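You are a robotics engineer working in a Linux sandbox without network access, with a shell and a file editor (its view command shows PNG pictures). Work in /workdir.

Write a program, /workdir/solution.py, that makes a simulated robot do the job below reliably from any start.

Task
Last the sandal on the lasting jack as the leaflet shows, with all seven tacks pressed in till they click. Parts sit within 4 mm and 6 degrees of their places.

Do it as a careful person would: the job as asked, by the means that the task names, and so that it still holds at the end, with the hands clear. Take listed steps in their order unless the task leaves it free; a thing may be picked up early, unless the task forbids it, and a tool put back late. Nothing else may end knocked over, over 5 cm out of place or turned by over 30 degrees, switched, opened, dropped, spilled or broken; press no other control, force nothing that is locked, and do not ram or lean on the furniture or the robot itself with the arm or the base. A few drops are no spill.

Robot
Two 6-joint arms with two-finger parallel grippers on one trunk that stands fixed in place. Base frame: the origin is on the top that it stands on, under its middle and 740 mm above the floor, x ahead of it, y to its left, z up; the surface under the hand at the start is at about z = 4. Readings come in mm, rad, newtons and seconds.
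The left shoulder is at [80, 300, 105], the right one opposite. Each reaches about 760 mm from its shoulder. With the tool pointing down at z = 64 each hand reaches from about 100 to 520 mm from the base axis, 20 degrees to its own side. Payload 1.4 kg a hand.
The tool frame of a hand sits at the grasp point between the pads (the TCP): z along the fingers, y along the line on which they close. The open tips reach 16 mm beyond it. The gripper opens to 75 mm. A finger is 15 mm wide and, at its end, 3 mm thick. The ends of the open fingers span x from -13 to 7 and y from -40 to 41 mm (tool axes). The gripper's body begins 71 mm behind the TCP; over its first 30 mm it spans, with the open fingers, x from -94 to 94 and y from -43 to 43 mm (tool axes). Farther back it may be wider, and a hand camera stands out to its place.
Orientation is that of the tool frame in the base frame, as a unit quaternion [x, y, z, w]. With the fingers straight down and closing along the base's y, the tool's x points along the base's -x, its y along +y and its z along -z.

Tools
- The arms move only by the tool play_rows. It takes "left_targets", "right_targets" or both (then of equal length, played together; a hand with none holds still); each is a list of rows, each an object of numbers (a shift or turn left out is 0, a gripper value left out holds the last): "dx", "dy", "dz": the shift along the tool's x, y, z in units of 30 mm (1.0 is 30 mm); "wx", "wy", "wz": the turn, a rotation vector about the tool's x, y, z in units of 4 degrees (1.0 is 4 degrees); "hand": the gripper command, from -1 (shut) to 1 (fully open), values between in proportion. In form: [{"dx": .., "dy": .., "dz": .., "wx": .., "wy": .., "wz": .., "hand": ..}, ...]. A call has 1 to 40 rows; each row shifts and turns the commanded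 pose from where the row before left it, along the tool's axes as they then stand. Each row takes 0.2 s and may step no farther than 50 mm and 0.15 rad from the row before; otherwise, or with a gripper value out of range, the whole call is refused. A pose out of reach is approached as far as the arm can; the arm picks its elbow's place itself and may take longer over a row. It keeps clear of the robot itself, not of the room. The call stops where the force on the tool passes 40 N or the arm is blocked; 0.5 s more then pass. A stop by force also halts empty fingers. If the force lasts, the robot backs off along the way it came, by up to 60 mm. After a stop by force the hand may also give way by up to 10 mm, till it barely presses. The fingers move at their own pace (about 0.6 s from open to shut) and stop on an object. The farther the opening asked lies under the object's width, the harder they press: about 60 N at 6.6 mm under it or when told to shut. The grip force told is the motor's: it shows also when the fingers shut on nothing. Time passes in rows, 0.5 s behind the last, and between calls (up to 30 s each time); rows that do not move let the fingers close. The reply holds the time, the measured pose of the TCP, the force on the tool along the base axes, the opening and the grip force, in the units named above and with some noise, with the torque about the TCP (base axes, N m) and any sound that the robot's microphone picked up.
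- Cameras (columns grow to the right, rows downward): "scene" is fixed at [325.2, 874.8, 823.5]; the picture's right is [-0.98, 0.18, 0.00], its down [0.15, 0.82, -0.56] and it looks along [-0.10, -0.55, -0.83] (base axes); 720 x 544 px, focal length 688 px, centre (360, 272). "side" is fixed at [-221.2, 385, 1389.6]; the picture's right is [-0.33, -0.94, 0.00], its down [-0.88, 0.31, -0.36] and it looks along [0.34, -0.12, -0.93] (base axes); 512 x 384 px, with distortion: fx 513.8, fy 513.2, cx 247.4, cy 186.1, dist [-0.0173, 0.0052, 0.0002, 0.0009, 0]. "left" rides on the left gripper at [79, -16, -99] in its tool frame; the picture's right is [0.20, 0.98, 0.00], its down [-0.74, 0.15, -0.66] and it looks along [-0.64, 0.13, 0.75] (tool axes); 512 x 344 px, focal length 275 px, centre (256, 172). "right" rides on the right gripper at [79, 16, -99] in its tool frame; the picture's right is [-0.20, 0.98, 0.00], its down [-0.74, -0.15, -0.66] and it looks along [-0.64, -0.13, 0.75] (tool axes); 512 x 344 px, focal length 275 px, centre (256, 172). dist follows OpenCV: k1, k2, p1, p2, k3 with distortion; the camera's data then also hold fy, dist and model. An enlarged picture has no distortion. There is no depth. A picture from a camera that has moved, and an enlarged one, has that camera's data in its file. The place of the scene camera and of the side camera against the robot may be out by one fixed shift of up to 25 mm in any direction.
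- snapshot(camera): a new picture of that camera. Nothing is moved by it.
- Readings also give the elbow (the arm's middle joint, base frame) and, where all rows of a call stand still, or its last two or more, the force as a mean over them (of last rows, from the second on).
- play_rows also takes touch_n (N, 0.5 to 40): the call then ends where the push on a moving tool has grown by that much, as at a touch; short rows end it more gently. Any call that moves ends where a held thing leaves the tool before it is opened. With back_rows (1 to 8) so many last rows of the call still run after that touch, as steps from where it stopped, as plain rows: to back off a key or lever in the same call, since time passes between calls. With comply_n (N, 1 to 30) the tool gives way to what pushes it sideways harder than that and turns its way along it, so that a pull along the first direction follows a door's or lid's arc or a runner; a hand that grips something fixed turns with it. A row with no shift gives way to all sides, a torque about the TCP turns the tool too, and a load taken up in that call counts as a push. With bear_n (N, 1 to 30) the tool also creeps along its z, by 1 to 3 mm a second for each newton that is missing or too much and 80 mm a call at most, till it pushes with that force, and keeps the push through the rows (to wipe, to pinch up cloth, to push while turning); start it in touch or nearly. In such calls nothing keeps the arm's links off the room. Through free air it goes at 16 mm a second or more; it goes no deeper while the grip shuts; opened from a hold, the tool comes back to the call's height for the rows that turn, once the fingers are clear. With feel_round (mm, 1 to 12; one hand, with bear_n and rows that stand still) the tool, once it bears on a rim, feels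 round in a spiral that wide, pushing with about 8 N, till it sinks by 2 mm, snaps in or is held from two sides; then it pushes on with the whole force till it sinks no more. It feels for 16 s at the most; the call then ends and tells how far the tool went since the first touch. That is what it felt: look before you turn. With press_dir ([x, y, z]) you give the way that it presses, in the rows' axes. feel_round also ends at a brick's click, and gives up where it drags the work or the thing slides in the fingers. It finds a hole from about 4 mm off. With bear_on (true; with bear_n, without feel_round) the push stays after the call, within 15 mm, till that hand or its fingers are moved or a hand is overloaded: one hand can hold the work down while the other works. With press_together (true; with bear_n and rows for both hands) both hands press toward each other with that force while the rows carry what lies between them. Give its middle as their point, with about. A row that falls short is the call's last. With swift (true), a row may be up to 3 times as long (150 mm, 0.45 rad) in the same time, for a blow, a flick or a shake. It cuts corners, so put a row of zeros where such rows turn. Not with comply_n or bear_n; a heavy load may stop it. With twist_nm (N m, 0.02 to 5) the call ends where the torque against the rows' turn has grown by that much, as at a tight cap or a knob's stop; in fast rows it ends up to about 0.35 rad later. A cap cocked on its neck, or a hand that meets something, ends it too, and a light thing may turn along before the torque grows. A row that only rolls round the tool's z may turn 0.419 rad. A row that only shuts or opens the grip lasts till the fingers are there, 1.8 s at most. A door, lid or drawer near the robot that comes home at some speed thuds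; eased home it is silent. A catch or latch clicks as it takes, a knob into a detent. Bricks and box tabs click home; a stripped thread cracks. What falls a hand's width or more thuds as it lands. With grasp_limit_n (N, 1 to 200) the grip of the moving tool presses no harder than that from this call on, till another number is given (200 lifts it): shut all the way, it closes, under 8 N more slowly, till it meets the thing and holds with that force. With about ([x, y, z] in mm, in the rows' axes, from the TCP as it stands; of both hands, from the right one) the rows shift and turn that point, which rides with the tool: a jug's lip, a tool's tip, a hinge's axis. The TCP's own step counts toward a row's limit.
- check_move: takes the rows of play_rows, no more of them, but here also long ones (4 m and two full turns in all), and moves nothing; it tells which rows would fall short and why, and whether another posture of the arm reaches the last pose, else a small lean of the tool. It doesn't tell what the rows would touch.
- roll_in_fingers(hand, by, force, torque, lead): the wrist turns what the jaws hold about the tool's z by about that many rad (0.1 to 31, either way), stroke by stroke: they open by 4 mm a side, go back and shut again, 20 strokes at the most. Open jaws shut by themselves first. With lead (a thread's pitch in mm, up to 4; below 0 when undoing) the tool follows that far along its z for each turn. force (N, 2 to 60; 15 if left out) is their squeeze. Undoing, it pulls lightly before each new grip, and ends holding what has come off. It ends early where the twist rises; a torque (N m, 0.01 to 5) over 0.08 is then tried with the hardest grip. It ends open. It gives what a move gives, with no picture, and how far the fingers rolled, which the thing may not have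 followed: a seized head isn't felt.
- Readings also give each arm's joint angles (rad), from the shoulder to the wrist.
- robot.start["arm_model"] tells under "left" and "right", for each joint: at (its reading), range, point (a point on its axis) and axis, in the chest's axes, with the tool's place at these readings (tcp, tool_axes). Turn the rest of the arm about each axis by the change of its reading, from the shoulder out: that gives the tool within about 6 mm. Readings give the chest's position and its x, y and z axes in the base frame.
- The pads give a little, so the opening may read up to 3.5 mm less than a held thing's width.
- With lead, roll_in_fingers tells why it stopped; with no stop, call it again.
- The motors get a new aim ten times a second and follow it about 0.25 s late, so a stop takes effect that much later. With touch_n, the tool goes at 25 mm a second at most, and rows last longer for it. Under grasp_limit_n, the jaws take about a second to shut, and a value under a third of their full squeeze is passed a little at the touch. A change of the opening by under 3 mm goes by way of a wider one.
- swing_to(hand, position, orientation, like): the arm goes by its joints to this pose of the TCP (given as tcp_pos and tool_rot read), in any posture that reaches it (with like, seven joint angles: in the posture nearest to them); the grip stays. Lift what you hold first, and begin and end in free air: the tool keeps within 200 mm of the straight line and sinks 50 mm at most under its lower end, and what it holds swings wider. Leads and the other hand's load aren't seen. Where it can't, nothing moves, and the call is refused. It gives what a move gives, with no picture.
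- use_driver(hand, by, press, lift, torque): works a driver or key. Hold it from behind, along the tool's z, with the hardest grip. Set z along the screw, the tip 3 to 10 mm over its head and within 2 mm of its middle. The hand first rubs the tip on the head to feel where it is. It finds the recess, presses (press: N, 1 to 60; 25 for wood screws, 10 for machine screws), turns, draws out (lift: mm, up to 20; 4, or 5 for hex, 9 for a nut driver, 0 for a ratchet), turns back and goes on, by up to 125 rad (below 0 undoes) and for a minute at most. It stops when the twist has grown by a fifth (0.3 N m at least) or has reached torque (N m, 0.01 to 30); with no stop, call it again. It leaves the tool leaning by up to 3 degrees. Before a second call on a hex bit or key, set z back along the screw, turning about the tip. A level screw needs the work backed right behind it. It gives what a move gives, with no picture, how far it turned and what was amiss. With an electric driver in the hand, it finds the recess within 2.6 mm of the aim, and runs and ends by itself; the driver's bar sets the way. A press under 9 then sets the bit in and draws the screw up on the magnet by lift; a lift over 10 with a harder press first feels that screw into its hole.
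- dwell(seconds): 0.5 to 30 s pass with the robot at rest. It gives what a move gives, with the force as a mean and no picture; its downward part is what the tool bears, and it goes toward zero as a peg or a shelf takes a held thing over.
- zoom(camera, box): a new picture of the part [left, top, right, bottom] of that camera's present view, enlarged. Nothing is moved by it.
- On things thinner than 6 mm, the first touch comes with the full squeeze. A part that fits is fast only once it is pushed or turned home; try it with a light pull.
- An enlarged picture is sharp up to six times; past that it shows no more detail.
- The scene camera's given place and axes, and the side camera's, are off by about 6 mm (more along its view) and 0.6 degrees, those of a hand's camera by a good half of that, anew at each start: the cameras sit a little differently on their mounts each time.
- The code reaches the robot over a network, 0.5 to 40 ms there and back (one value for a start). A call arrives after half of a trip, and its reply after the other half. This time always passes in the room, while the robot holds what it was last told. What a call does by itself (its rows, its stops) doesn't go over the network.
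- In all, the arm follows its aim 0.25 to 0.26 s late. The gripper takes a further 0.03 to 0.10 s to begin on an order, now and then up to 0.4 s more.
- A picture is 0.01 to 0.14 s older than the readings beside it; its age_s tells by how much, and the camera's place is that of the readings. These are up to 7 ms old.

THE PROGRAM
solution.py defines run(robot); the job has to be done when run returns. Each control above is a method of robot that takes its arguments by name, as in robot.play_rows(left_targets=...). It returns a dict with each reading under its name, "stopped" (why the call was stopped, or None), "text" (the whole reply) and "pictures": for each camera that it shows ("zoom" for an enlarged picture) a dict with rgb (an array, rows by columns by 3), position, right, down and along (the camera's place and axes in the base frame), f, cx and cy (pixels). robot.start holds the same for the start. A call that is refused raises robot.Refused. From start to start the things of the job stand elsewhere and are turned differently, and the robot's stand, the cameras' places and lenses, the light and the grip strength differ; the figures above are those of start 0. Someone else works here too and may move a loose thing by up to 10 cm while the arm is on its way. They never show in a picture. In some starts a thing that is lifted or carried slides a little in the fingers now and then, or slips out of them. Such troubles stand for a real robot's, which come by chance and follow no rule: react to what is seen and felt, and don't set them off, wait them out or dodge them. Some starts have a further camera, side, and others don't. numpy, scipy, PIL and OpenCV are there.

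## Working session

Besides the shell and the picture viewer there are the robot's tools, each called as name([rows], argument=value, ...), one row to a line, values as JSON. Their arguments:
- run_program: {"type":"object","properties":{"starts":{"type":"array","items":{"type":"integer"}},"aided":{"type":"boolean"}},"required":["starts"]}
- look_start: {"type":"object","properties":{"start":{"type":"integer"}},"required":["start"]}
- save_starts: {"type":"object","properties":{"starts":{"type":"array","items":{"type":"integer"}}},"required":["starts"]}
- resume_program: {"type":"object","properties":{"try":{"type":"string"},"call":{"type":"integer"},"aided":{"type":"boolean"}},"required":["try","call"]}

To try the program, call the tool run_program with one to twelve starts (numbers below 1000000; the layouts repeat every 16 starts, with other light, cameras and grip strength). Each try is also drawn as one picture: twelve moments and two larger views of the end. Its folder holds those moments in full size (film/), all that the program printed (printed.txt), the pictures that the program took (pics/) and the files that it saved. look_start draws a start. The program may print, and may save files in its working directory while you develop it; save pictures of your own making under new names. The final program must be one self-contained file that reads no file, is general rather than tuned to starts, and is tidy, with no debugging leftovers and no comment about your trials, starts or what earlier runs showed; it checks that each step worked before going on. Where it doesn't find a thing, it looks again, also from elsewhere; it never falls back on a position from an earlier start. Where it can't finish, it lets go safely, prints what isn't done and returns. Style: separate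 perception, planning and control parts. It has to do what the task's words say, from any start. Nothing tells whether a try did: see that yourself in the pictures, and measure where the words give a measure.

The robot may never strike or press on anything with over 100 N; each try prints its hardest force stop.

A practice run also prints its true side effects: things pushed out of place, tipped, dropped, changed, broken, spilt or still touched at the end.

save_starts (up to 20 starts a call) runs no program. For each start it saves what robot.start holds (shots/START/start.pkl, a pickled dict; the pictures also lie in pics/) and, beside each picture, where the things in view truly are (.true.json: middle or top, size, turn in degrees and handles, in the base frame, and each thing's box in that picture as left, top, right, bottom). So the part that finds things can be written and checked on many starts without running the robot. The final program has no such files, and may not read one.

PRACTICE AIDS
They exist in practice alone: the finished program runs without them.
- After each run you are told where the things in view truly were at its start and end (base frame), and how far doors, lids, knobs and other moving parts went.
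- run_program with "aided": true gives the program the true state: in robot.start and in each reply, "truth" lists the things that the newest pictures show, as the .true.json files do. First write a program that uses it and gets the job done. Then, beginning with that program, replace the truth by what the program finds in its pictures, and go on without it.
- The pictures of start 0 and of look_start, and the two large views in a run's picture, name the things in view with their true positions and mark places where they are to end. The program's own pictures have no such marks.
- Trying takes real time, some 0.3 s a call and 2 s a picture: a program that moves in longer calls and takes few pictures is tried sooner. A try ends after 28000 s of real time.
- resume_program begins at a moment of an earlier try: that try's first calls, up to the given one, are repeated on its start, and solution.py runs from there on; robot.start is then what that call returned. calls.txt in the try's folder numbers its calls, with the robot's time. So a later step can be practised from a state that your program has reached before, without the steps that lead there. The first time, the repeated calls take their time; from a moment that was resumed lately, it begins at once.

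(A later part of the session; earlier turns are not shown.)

```bash
cd /workdir; ls; wc -l src/*.py
```

```text
build.py
cm15.pkl
dev.py
devscene.py
devwrap.py
exp
fitk.py
fitk2.py
lg
m2_fing.pkl
m2_heel.pkl
m2_ins.pkl
m2_last.pkl
m2_toe.pkl
m2_vamp.pkl
m_bench.py
m_fing.py
m_heel.py
m_ins.py
m_jack.py
m_last.pkl
m_last.py
m_last2.py
m_strap.py
m_strap2.py
m_tack.py
m_toe.pkl
m_vamp.pkl
mont.py
ov
pics
runs
sfm.py
shots
solution.py
src
start0
sub.py
sv
t_a.py
t_cal.py
t_hard.py
t_hind.py
t_ident.py
t_search.py
truth.py
   183 src/a_geom.py
    96 src/b0_mesh.py
   142 src/b1_parts.py
   150 src/b2_grasps.py
   287 src/c1_calib.py
   192 src/c2_fit.py
   281 src/c3_search.py
   192 src/d1_room.py
   593 src/d2_transfer.py
   287 src/e_arm.py
   123 src/f_look.py
   193 src/g_hands.py
   418 src/h_job.py
  3137 total
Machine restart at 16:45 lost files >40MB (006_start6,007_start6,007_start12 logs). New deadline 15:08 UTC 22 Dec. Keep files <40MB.
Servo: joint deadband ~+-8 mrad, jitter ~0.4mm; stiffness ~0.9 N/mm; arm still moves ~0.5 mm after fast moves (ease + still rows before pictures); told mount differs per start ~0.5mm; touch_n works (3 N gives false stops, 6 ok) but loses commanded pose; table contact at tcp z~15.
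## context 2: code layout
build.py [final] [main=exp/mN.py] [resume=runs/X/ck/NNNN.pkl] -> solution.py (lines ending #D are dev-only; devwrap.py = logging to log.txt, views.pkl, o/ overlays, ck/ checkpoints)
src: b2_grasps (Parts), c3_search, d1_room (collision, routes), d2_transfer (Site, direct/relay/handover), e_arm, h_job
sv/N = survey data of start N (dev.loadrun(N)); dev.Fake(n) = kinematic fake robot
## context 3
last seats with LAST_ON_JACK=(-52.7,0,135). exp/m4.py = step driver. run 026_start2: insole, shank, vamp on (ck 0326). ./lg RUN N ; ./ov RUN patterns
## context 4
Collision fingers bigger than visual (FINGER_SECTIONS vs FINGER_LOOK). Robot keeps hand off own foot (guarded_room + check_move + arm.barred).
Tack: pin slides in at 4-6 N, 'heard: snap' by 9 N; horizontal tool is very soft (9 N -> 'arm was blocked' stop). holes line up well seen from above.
```

```bash
cd /workdir; cat src/h_job.py
```

```text
# ======================================================================
# Control: bringing a held thing to its place, by sight
# ======================================================================

class Mounting:
    """A held thing on its way onto the jack or the last (the base). The other arm watches from the side.

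    Poses of the thing, and the focus (the points that matter most once it is in place), are in the base's frame.
    """

    def __init__(self, job, work, place, focus, border):
        self.job, self.scene, self.work, self.thing, self.arm = job, job.scene, work, work.arm.held, work.arm
        self.shape, self.base = self.scene.base_for(self.thing)
        self.way = inv(self.base) @ work.way
        self.focus, self.border, self.views, self.offsets = np.array(focus, float), border, [], {}
        self.own = apply(inv(self.way[-1] if place is None else place), focus)
        self.along = X if self.thing.part in SLIDING else Z

    def tool(self, T):
        """The tool pose that gives the thing this pose on the base."""
        return self.base @ T @ inv(self.arm.in_hand)

    def miss(self, T):
        """How far the thing's points of the focus are from where the pose T puts them."""
        return apply(inv(self.base) @ self.thing.pose, self.own) - apply(T, self.own)

    def look(self, arm):
        return arm.look(np.r_[apply(self.base, self.focus), apply(self.thing.pose, self.own)], self.border)

    def measure_afresh(self, reach, goal):
        """Measures from the sides that tell most, for a thing that is next lined up at the goal.

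        These pictures are kept till the thing touches something, since one side alone tells little of depth.
        """
        watcher, views = self.arm.partner, []
        tools = np.array([self.arm.pose, self.tool(goal), self.tool(self.way[-1])])
        focus = apply(self.base @ goal, self.own)
        for q in plan_watch(self.scene, watcher, (self.shape, self.base), focus, tools, self.base[:3, :3] @ self.along):
            if joint_span(q, watcher.q) > 1:
                offset = self.offsets.get(watcher.hand.stand, np.eye(4))
                self.job.go(watcher, q, OPEN)
                self.offsets[watcher.hand.stand] = offset
            views.append(self.look(watcher))
        self.views = views + [self.look(self.arm)]
        self.fit([self.views], reach)

    def measure(self, reach=3):
        fresh = [self.look(arm) for arm in (self.arm.partner, self.arm) if not arm.parked]
        self.fit([self.views + fresh, fresh], reach)

    def fit(self, choices, reach):
        """Updates the poses of the base and of the thing in the fingers; they may be off by about reach (mm)."""
        arm, name, found = self.arm, self.thing.part.name, []
        for views, reach in ((choices[0], reach), (choices[-1], reach + 6)):
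            loose, offsets = 1 if self.views else reach / 9, dict(self.offsets)
            base = Body(self.shape, self.base, (1 if self.views else 0.2) * np.array([4, 4, 3, 0.012, 0.012, 0.03]))
            held = Body(self.thing.part.mesh, arm.in_hand, loose * np.array([4, 1.5, 4, 0.05, 0.15, 0.05]), arm.name)
            base, held = fit_shapes([base, held], views, reach, samples=450, offsets=offsets)
            say("  measured %d %.2f %.2f | %.2f %.2f" % (len(views), base.support, base.seen, held.support, held.seen), "base", (apply(inv(self.base) @ base.pose, self.focus) - self.focus).mean(0).round(1), (rotvec(inv(self.base) @ base.pose) / DEG).round(1), "held", (apply(held.pose, self.own) - apply(arm.in_hand, self.own)).mean(0).round(1), (rotvec(held.pose @ inv(arm.in_hand)) / DEG).round(1), base.slips.get(arm.partner.hand.stand))  #D
            for view in choices[-1]:  #D
                draw("m", view, [(self.shape, base.drawn[view]), (self.thing.part.mesh, held.drawn[view])])  #D
            found.append((base.support + held.support - 0.1 * len(found), base, held, offsets))
            if min(base.support, held.support) > 0.6:
                break
        _, base, held, self.offsets = max(found, key=lambda fit: fit[0])
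        if held.support < 0.45:
            raise Trouble(f"the {name} is not held as it should be")
        if base.support < 0.45:
            raise Trouble(f"the place for the {name} is not where it was")
        self.base = base.pose
        arm.hold(self.thing, held.pose)
        if self.thing.part is not LAST:
            self.scene.move_assembly(base.pose)

    def come_near(self):
        self.job.reach(self.arm, self.tool(self.way[0]))
        self.measure_afresh(8, self.way[1])

    def line_up(self, T, within=0.5):
        """Moves the thing freely to a pose, and corrects it by sight."""
        self.arm.move([self.tool(T)], 8)
        for _ in range(3):
            self.settle(T, within)
            if self.views:
                self.measure()
            else:
                self.measure_afresh(4, T)
            miss = self.miss(T)
            say("  lined up", miss.round(1).tolist())  #D
            if np.linalg.norm(miss - 0.7 * np.outer(miss @ self.along, self.along), axis=1).max() < 1.6 * within:
                return
        self.settle(T, within)

    def settle(self, T, within):
        self.arm.settle(self.tool(T), apply(self.arm.in_hand, self.own.mean(0)), within, self.base[:3, :3] @ self.along)

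    def go_on(self, poses, step=4):
        """Moves the thing on through poses, where it may touch. Returns how far it stays from the last one."""
        self.arm.move([self.tool(T) for T in poses], step, free=False)
        self.views = []
        say("  short", self.miss(poses[-1]).round(1).tolist(), (rotvec(inv(self.base @ poses[-1]) @ self.thing.pose) / DEG).round(1), self.arm.force)  #D
        return self.miss(poses[-1]).mean(0)

    def thread(self, above, depth, circles=(0.8, 1.4, 2.0)):
        """Lowers the thing from a pose by a depth at which holes and pins have met.

        Where it is held up, it feels round in circles; if that fails, it is lifted and tried again a little aside.
        """
        inside = shifted(above, -depth * Z)
        for aside in np.r_[[0 * Z, 0 * Z], 1.2 * compass(4)]:
            self.line_up(shifted(above, aside))
            short = self.go_on([shifted(inside, aside)])
            for radius in circles:
                if short[2] > 1.7:
                    short = self.go_on(shifted(inside, aside + radius * compass(8)[np.r_[0:8, 0]]), 1.0)
            self.measure()
            miss = self.miss(inside)
            say("  threaded", miss.round(1).tolist())  #D
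            if miss[:, 2].max() < 2.2 and np.linalg.norm(miss[:, :2], axis=1).max() < 3:
                return
        raise Trouble(f"the {self.thing.part.name} does not go on")

    def press_in(self, entry):
        """Presses the held tack into its hole, starting a little aside by the entry, with more force while it sinks.

        Where the tip is held up, the tack is lifted, measured and tried again a little farther aside.
        """
        arm, above, seat = self.arm, self.way[1], shifted(self.way[-1], -5 * Z)
        for aside in entry + np.r_[[0 * Z, 0 * Z], 1.3 * compass(4)]:
            self.line_up(shifted(above, aside), 0.4)
            self.go_on([shifted(seat, aside + 11 * Z)])
            arm.snapped = False
            for force, highest in ((4, 99), (6.5, 8.5), (9.5, 6), (13, 6), (17, 6)):
                below = shifted(seat, aside * (force < 5) + (self.miss(seat)[0, 2] - 3) * Z)
                arm.press([self.tool(below)], arm.in_hand[:3, 3], -force * Z)
                say("  pressed", force, self.miss(seat).round(1), arm.force, arm.snapped)  #D
                if arm.snapped:
                    return
                if self.miss(seat)[0, 2] > highest:
                    break
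            else:
                return
            arm.relax()
        raise Trouble("the tack does not go in")

    def release(self, rest):
        """Lets go of the thing, which is to settle in the pose rest. Returns the pose in which it is then seen."""
        guesses = [rest, inv(self.base) @ self.thing.pose]
        self.job.let_go(self.arm, self.work)
        self.thing.pose, self.border = self.base @ rest, self.border + 10
        seen = self.inspect(self.thing, guesses)
        if seen is None:
            self.job.seek_again(self.thing)
            raise Trouble(f"the {self.thing.part.name} has not stayed where it was put")
        return seen

    def inspect(self, thing, guesses):
        """Measures a thing on the jack or the last, together with what it is on. Returns its pose there, or None."""
        part, (shape, base), found = thing.part, self.scene.base_for(thing), []
        views = [self.look(arm) for arm in (self.arm.partner, self.arm) if not arm.parked]
        for reach, guess in itertools.product((3.5, 9), guesses):
            bodies = [Body(shape, base, (1.5, 1.5, 1, 0.01, 0.01, 0.02)),
                      Body(part.mesh, base @ guess, reach * np.array([0.8, 0.8, 0.8, 0.012, 0.012, 0.012]))]
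            under, fit = fit_shapes(bodies, views, reach, samples=450, offsets=dict(self.offsets))
            say("  inspected %.2f %.2f | %.2f %.2f" % (under.support, under.seen, fit.support, fit.seen), dpose(under.pose, fit.pose))  #D
            found.append((under.support + fit.support - 0.03 * len(found), under, fit))
            if min(under.support, fit.support) > 0.72:
                break
        _, under, fit = max(found, key=lambda fit: fit[0])
        for view in views:  #D
            draw("i", view, [(shape, under.drawn[view]), (part.mesh, fit.drawn[view])])  #D
        if fit.support < 0.45:
            return None
        if part is not LAST:
            self.scene.move_assembly(under.pose)
        thing.pose = fit.pose
        return inv(under.pose) @ fit.pose


# ======================================================================
# The job
# ======================================================================

def laid_flat(T, z):
    return pose([T[0, 3], T[1, 3], z], rot(Z * math.atan2(T[1, 0], T[0, 0])))


def misfit(T, place, points):
    """By how much the pose T has these points off their places, at the most: sideways and in height."""
    off = apply(T @ inv(place), points) - points
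    return np.linalg.norm(off[:, :2], axis=1).max(), np.abs(off[:, 2]).max()


def tab_holes(part):
    return np.array([(x, y, TAB_TOP) for x, y in HOLES[part.name] if y])


def tack_place(hole):
    return pose([*hole, TAB_TOP if hole[1] else INSOLE])


class Job(Handling):
    MOST_TRIES = 9

    def __init__(self, robot):
        super().__init__(robot)
        self.clicked, self.tries = [], 0

    def mount_last(self, last):
        self.clear_the_way()
        work = self.fetch(last, goal_site(self.scene, last, pose()))
        checkpoint(self, "last held")  #D
        mounting = Mounting(self, work, None, [(-19.5, 0, 61), (19.5, 0, 61)], 75)
        mounting.come_near()
        mounting.thread(mounting.way[1], 10, ())
        for z in (17, 6, 0):
            mounting.go_on([shifted(LAST_ON_JACK, z * Z)])
        seen = mounting.release(LAST_ON_JACK)
        sideways, height = misfit(seen, LAST_ON_JACK, apply(LAST_ON_JACK, [(30, 0, -40), (110, 20, 0), (110, -20, 0)]))
        say("  verdict", sideways, height)  #D
        last.placed = sideways < 4.5 and height < 3.5

    def mount_sheet(self, thing):
        place, pins = PLACES[thing.part], np.array([(x, 0, 8) for x in PINS])
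        work = self.fetch(thing, goal_site(self.scene, thing, place))
        checkpoint(self, thing.part.name + " held")  #D
        mounting = Mounting(self, work, None, pins, 60 if thing.part is INSOLE_PART else 35)
        mounting.come_near()
        mounting.thread(mounting.way[1], 8)
        rest = laid_flat(mounting.way[-1], place[2, 3])
        sideways, height = misfit(mounting.release(rest), rest, pins)
        say("  verdict", sideways, height)  #D
        if sideways < 2.5 and height < 2.5:
            thing.pose, thing.placed = self.scene.thing(LAST).pose @ place, True

    def hang(self, thing):
        """Slides a strap or the heel piece onto the last, as far as the hold allows."""
        place = PLACES[thing.part]
        work = self.fetch(thing, goal_site(self.scene, thing, place))
        checkpoint(self, thing.part.name + " held")  #D
        mounting = Mounting(self, work, place, tab_holes(thing.part), 45)
        say("  way", mounting.way[:, :3, 3].round(1).tolist())  #D
        mounting.come_near()
        mounting.line_up(mounting.way[1], 0.7)
        mounting.go_on(mounting.way[2:], 6)
        mounting.measure()
        if gap(mounting.way[-1], place)[0] < 1:
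            mounting.along = Z
            mounting.line_up(shifted(place, 1.0 * Z))
        mounting.release(laid_flat(inv(mounting.base) @ thing.pose, TAB_TOP))

    def slide_home(self, thing):
        """Takes a strap or the heel piece where it hangs on the last, and slides it to its place."""
        place = PLACES[thing.part]
        plan = plan_direct(self.arms, *slide_sites(self.scene, thing, place))
        if plan is None:
            raise Trouble(f"no hand can slide the {thing.part.name} home")
        _, take, work = plan
        try:
            if not self.close_on(thing, take):
                raise Trouble(f"the {thing.part.name} is not held as it should be")
            mounting = Mounting(self, work, place, tab_holes(thing.part), 45)
            mounting.measure_afresh(5, place)
            for T in mounting.way[:-1]:
                mounting.go_on([shifted(T, 1.3 * Z)], 6)
            mounting.along = Z
            mounting.line_up(shifted(place, 1.0 * Z))
        except Trouble:
            if take.arm.held:
                self.let_go(take.arm, take)
            raise
        mounting.release(laid_flat(inv(mounting.base) @ thing.pose, TAB_TOP))

    def mount_piece(self, thing):
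        """One stage in bringing a strap or the heel piece to its place. The more tries it has had, the less it must be true."""
        last, place = self.scene.thing(LAST), PLACES[thing.part]

        def within(sideways, height):
            off = misfit(inv(last.pose) @ thing.pose, place, tab_holes(thing.part))
            say("  verdict", np.round(off, 1))  #D
            return thing in self.scene.lying() and off[0] < sideways and off[1] < height

        tolerance = min(1.0 + 0.3 * self.tries, 3.0)
        if not within(90, 9):
            self.hang(thing)
        elif not within(tolerance - 0.5, 2.5):
            self.slide_home(thing)
        if within(tolerance, 2.5):
            thing.pose, thing.placed = last.pose @ laid_flat(inv(last.pose) @ thing.pose, TAB_TOP), True

    def choose_tack(self, goal):
        """The tack in a hand, or else the one that is best got to the goal."""
        tacks = self.scene.loose(TACK)
        held = [arm.held for arm in self.arms if arm.held in tacks]
        plans = [] if held else [plan_direct(self.arms, pick_site(self.scene, tack), goal) for tack in tacks]
        say("  tack costs", [plan and round(plan[0], 1) for plan in plans])  #D
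        return held[0] if held else tacks[np.argmin([(plan[0] if plan else 20) + 3 * len(t.missed) for plan, t in zip(plans, tacks)])]

    def set_tack(self, part, hole):
        """Presses a tack into one of the holes that go with a part."""
        last, piece, place = self.scene.thing(LAST), self.scene.thing(part), tack_place(hole)
        goal = goal_site(self.scene, self.scene.loose(TACK)[0], place)
        tack = self.choose_tack(goal)
        work = self.fetch(tack, goal)
        checkpoint(self, "tack held")  #D
        mounting = Mounting(self, work, None, [apply(place, -TACK_PIN * Z)], 34)
        off = apply(inv(last.pose) @ piece.pose @ inv(PLACES[part]), place[:3, 3]) - place[:3, 3]
        mounting.come_near()
        mounting.press_in(0.35 * off * [1, 1, 0] * bool(hole[1]))
        if work.arm.snapped:
            self.clicked.append(hole)
            tack.placed = True
            try:
                self.let_go(work.arm, work)
            finally:
                tack.pose = last.pose @ place
        else:
            seen = mounting.release(shifted(mounting.way[-1], -2 * Z))
            tack.placed = np.linalg.norm(seen[:2, 3] - hole) < 3 and seen[2, 2] > 0.97
        if work.arm.snapped and any(other[1] and other not in self.clicked for other in HOLES[part.name]):
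            mounting.focus, mounting.border = tab_holes(part), 35
            mounting.inspect(piece, [inv(last.pose) @ piece.pose])
            piece.pose = last.pose @ laid_flat(inv(last.pose) @ piece.pose, TAB_TOP)

    def push_home(self, tack, hole):
        """Presses on a tack that stands in its hole with the shut fingertips."""
        work = next(iter(push_site(self.scene, tack).all(self.arms)), None)
        if work is None:
            raise Trouble("no hand can press on the tack")
        arm, tool = work.arm, work.way[-1] @ work.grasp.pose
        self.reach(arm, shifted(tool, -30 * work.direction), 0)
        shape, base = self.scene.assembly(), self.scene.thing(LAST).pose
        fit = fit_shape(shape, base, [arm.look(tack.middle[None], 45)], 6, (4, 4, 2, 0.01, 0.01, 0.02))
        if fit.support < 0.45:
            raise Trouble("the last is not where it was")
        self.scene.move_assembly(fit.pose)
        tool, point = fit.pose @ inv(base) @ tool, apply(inv(work.grasp.pose), (TACK_HEAD + 3) * Z)
        arm.move([tool], 8)
        arm.settle(tool, point, 0.8)
        arm.snapped = False
        for force in (4, 9, 15, 22):
            arm.press([shifted(tool, (arm.pose[2, 3] - tool[2, 3] - 5) * Z)], point, -force * Z)
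            say("  pushed", force, (arm.pose[:3, 3] - tool[:3, 3]).round(1), arm.force, arm.snapped)  #D
            if arm.snapped:
                self.clicked.append(hole)
                tack.pose = fit.pose @ tack_place(hole)
                break
        arm.back_out()

    def clear_the_way(self):
        """Sets aside what lies where the mounted last would keep the hands from it."""
        for thing in self.scene.lying():
            if thing.part is not LAST and thing in self.scene.things and under_the_work(self.scene, thing):
                self.set_aside(thing)

    def steps_left(self):
        """The leaflet's steps that are not done: a part, and the hole if a tack is to go through it."""
        placed = [thing.part for thing in self.scene.things if thing.placed]
        return [(part, hole) for part in PLACES for hole in [None] * (part not in placed) + HOLES.get(part.name, [])
                if hole not in self.clicked]

    def do_step(self, part, hole):
        say("STEP", part.name, hole, self.tries)  #D
        needed = TACK if hole else part
        for arm in self.arms:
            if arm.held and arm.held.part is not needed:
                self.set_aside(arm.held)
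        standing = hole and self.scene.tack_at(hole)
        if standing:
            self.push_home(standing, hole)
        elif not self.scene.loose(needed):
            self.find_missing(needed)
            report(self)  #D
        elif hole:
            self.set_tack(part, hole)
        else:
            mount = self.mount_last if part is LAST else self.mount_piece if part in SLIDING else self.mount_sheet
            mount(self.scene.thing(part))

    def do(self):
        """Works through the steps. After a setback the hands are put in order, and the step is tried again."""
        for part, hole in self.steps_left():
            self.tries, setbacks = 0, []
            while (part, hole) in self.steps_left():
                if self.tries == self.MOST_TRIES:
                    raise setbacks[-1] if setbacks else Trouble(f"the {part.name} does not come to its place")
                self.tries += 1
                try:
                    if setbacks:
                        self.recover(afresh=len(setbacks) > 1)
                    self.do_step(part, hole)
                    setbacks = []
                except (Trouble, self.robot.Refused) as trouble:
                    say("TROUBLE", trouble)  #D
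                    setbacks.append(trouble)
                checkpoint(self, "after step")  #D

    def withdraw(self):
        """Lays down what the hands still hold, and takes them clear."""
        with contextlib.suppress(Trouble):
            self.recover(afresh=True)
        for arm in self.arms + self.arms:
            if not arm.parked:
                with contextlib.suppress(Trouble):
                    self.park(arm)


def run(robot):
    job = Job(robot)
    try:
        job.survey()
        job.do()
    except (Trouble, robot.Refused) as trouble:
        left = [f"the tack at {hole} mm" if hole else f"the {part.name}" for part, hole in job.steps_left()]
        print(f"Stopped, as {trouble}. Not in place: {', '.join(left)}.")
    job.withdraw()
```

```bash
cd /workdir; cat src/g_hands.py
```

```text
# ======================================================================
# Control: taking things up, changing the hold, and bringing them to their places
# ======================================================================

class Handling(Lookout):
    def refit(self, thing, views, reach):
        """Updates the pose of a thing that is not in the hand which took the pictures."""
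        leaning = all(abs(np.dot(rest[2, :3], thing.pose[2, :3])) < 0.995 for rest in thing.part.rests) and thing.part is not TACK
        tilt = 0.06 if leaning else 0.015
        fit = fit_shape(thing.part.mesh, thing.pose, views, reach, (8, 8, 2.5, tilt, tilt, 0.15), self.scene.blockers(thing))
        say("  refit", thing.part.name, round(fit.support, 2), round(fit.seen, 2), (thing.part.middle(fit.pose) - thing.middle).round(1), dpose(thing.pose, fit.pose))  #D
        draw("refit", views[-1], [(thing.part.mesh, fit.pose)])  #D
        if fit.support < 0.45 or fit.seen < min(0.15, 6 / thing.part.radius) or shade(thing.part, fit.pose, views[-1]) < -0.3:
            return False
        thing.pose = fit.pose
        return True

    def seek_again(self, thing):
        """Looks for a thing around where it was."""
        self.views = []
        fit = self.examine(thing.part, thing.middle, [thing.pose], [thing])
        twin = any(t.part is thing.part and np.linalg.norm(t.middle - t.part.middle(fit.pose)) < 9 for t in self.scene.lying([thing]))
        if fit.merit > 0.68 and not twin:
            thing.pose = fit.pose
        else:
            self.scene.things.remove(thing)

    def feel_in_hand(self, arm, views, reach):
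        """Updates the pose of the held thing in the fingers."""
        part = arm.held.part
        fit = fit_shape(part.mesh, arm.in_hand, views, reach, (3, 0.7, 3, 0.04, 0.12, 0.04), holder=arm.name)
        say("  in hand", part.name, round(fit.support, 2), round(fit.seen, 2), dpose(arm.in_hand @ pose(inv(arm.in_hand)[:3, 3]), fit.pose @ pose(inv(arm.in_hand)[:3, 3])))  #D
        draw("inhand", views[-1], [(part.mesh, views[-1].hand.tool @ fit.pose)])  #D
        if fit.support < 0.4:
            return False
        arm.hold(arm.held, fit.pose)
        return True

    def size_up(self, thing, work, earlier=()):
        """Brings the open hand over a thing, or after an earlier look nearer to it, and measures it. Returns all the views."""
        arm, (back, reach) = work.arm, (16, 3) if earlier else (45, 8)
        before = thing.pose = thing.pose if earlier else work.way[-1]
        tool = shifted(thing.pose @ work.grasp.pose, -back * work.direction)
        if earlier:
            arm.move([tool])
        else:
            self.reach(arm, tool, work.opening)
        views = [*earlier, arm.look(apply(thing.pose, thing.part.corners), reach + 4)]
        if not self.refit(thing, views, reach):
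            arm.back_out(14)
            self.seek_again(thing)
            raise Trouble(f"the {thing.part.name} is not where it was")
        if thing.part is TACK:
            thing.pose = spun_like(thing.pose, before)
        return views

    def close_on(self, thing, work, views=None):
        """Brings the open hand to a thing, by sight, and shuts it. Returns whether the fingers hold something."""
        arm, grasp = work.arm, work.grasp
        self.size_up(thing, work, views or self.size_up(thing, work))
        tool = thing.pose @ grasp.pose
        above = shifted(tool, -2.5 * grasp.touching * work.direction)
        arm.move([above], 7, free=False)
        arm.settle(above, within=0.8, along=0.7 * work.direction, tries=4, free=False)
        if grasp.touching:
            arm.touch_down(work.direction, 2.5)
        arm.grip(0, 60 if thing.part is LAST or thing.part is TACK and 5 < grasp.width < 20 else 25)
        self.views = []
        in_hand = inv(arm.pose) @ thing.pose
        say("  shut", thing.part.name, arm.opening, _STATE["reply"][arm.name + "_gripper_force"], "for", round(grasp.width, 1), dpose(tool, arm.pose))  #D
        arm.grasp = grasp
        arm.hold(thing, squeezed(in_hand, inv(grasp.pose)))
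        return grasp.width - 5.5 < arm.opening < grasp.width * 1.1 + 3

    def take(self, thing, goal, waiting=()):
        """Takes a thing up, after what hinders that. It is planned anew if the robot or a close look speaks against it."""
        waiting = [*waiting, thing]
        while other := hindrance(self.scene, thing, waiting):
            self.set_aside(other, waiting)
            waiting.append(other)
        for _ in range(14):
            work = plan_pick(self.scene, thing, goal)
            if work is None:
                break
            arm, tool = work.arm, work.way[-1] @ work.grasp.pose
            self.make_way(arm)
            if arm.may_reach(tool, work.opening):
                say("PICK", thing.part.name, arm.name, "width %.1f open %.1f cost %.2f+%.2f" % (work.grasp.width, work.opening, work.cost, work.grasp.cost), tool[:3, 2])  #D
                views = self.size_up(thing, work)
                as_planned = np.less(gap(tool, thing.pose @ work.grasp.pose), (2.5, 0.15)).all()
                if as_planned or pick_site(self.scene, thing).work(arm, work.grasp):
                    return self.pick(thing, work, views)
        raise Trouble(f"no hand can get at the {thing.part.name}")

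    def pick(self, thing, work, views):
        arm = work.arm
        if self.close_on(thing, work, views):
            start = arm.pose
            arm.move([shifted(start, T[:3, 3] - work.way[-1][:3, 3]) for T in work.way[-2::-1]], 10)
            arm.trail = []
            if self.feel_in_hand(arm, [arm.look(apply(thing.pose, thing.part.corners))], 4):
                return
            arm.move([shifted(start, 2 * Z)], 10, free=False)
        thing.missed.append(work.grasp.pose)
        self.let_go(arm, work)
        self.seek_again(thing)
        raise Trouble(f"the {thing.part.name} is not held as it should be")

    def let_go(self, arm, work):
        """Opens the hand and draws it back."""
        arm.hold(None)
        with contextlib.suppress(Stopped):
            arm.relax()
        arm.grip(work.opening)
        arm.trail = [shifted(arm.pose, -45 * work.direction)]
        arm.back_out(12)

    def lay_down(self, work):
        arm, thing = work.arm, work.arm.held
        say("LAY", thing.part.name, work.way[-1][:3, 3])  #D
        self.reach(arm, work.way[0] @ inv(arm.in_hand))
        arm.move([shifted(work.way[-1], 4 * Z) @ inv(arm.in_hand)], 10)
        arm.touch_down(-Z, 4)
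        self.let_go(arm, work)
        thing.pose, self.views = work.way[-1], []
        if not self.refit(thing, [arm.look(apply(thing.pose, thing.part.corners), 12)], 8):
            self.seek_again(thing)

    def set_aside(self, thing, waiting=()):
        """Lays a thing down on a free part of the bench."""
        say("SET ASIDE", thing.part.name)  #D
        if thing in self.scene.lying():
            self.take(thing, None, waiting)
        arm = next(arm for arm in self.arms if arm.held is thing)
        plan = plan_relay(self.scene, thing, [present_hold(arm)], None)
        if plan is None:
            raise Trouble(f"there is no room to lay the {thing.part.name} down")
        self.lay_down(plan[2])

    def recover(self, afresh):
        """Draws the hands back into free air and checks what they hold. To start afresh, they lay it down."""
        for arm in self.arms:
            arm.back_out()
        for arm in self.arms:
            thing = arm.held
            if thing and arm.opening < arm.grasp.width - 7:
                say("LOST", thing.part.name)  #D
                arm.hold(None)
                self.scene.things.remove(thing)
                self.views = []
            elif thing and (not self.feel_in_hand(arm, [arm.look(apply(thing.pose, thing.part.corners), 15)], 8) or afresh):
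                self.set_aside(thing)

    def hand_over(self, giver, T, goal):
        """Holds the thing up in the pose T, and has the other hand take it with a grasp that works at the goal."""
        thing, taker = giver.held, giver.partner
        say("HAND OVER", thing.part.name, T[:3, 3])  #D
        self.reach(giver, T @ inv(giver.in_hand))
        site = handover_site(self.scene, thing.part, thing.pose, giver, giver.q, giver.grasp, self.scene.hard_clouds([thing]))
        plan = plan_direct([taker], site, goal)
        if plan is None:
            raise Trouble(f"the {taker.name} hand cannot get at the {thing.part.name}")
        if not self.close_on(thing, plan[1]):
            self.let_go(taker, plan[1])
            giver.hold(thing, giver.in_hand)
            raise Trouble(f"the {taker.name} hand has missed the {thing.part.name}")
        self.let_go(giver, Work(giver, giver.grasp, None, thing.pose[:3, :3] @ giver.grasp.approach, giver.grasp.width + 12, 0))
        self.park(giver)
        self.feel_in_hand(taker, [taker.look(apply(thing.pose, thing.part.corners))], 5)

    def fetch(self, thing, goal):
        """Gets a thing into a hand, with a hold that works at the goal. Returns the work to be done there."""
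        for _ in range(7):
            if thing not in self.scene.things:
                raise Trouble(f"the {thing.part.name} is lost")
            arm = next((arm for arm in self.arms if arm.held is thing), None)
            if arm is None:
                self.take(thing, goal)
                continue
            hold = present_hold(arm)
            work = goal.work(arm, hold.grasp)
            if work:
                return work
            change = plan_change_of_hold(self.scene, thing, [hold], goal) or plan_relay(self.scene, thing, [hold], None)
            if change is None:
                raise Trouble(f"there is no room to lay the {thing.part.name} down")
            if isinstance(change[2], Work):
                self.lay_down(change[2])
            else:
                self.hand_over(arm, change[2], goal)
        raise Trouble(f"no hold on the {thing.part.name} suits its place")
```

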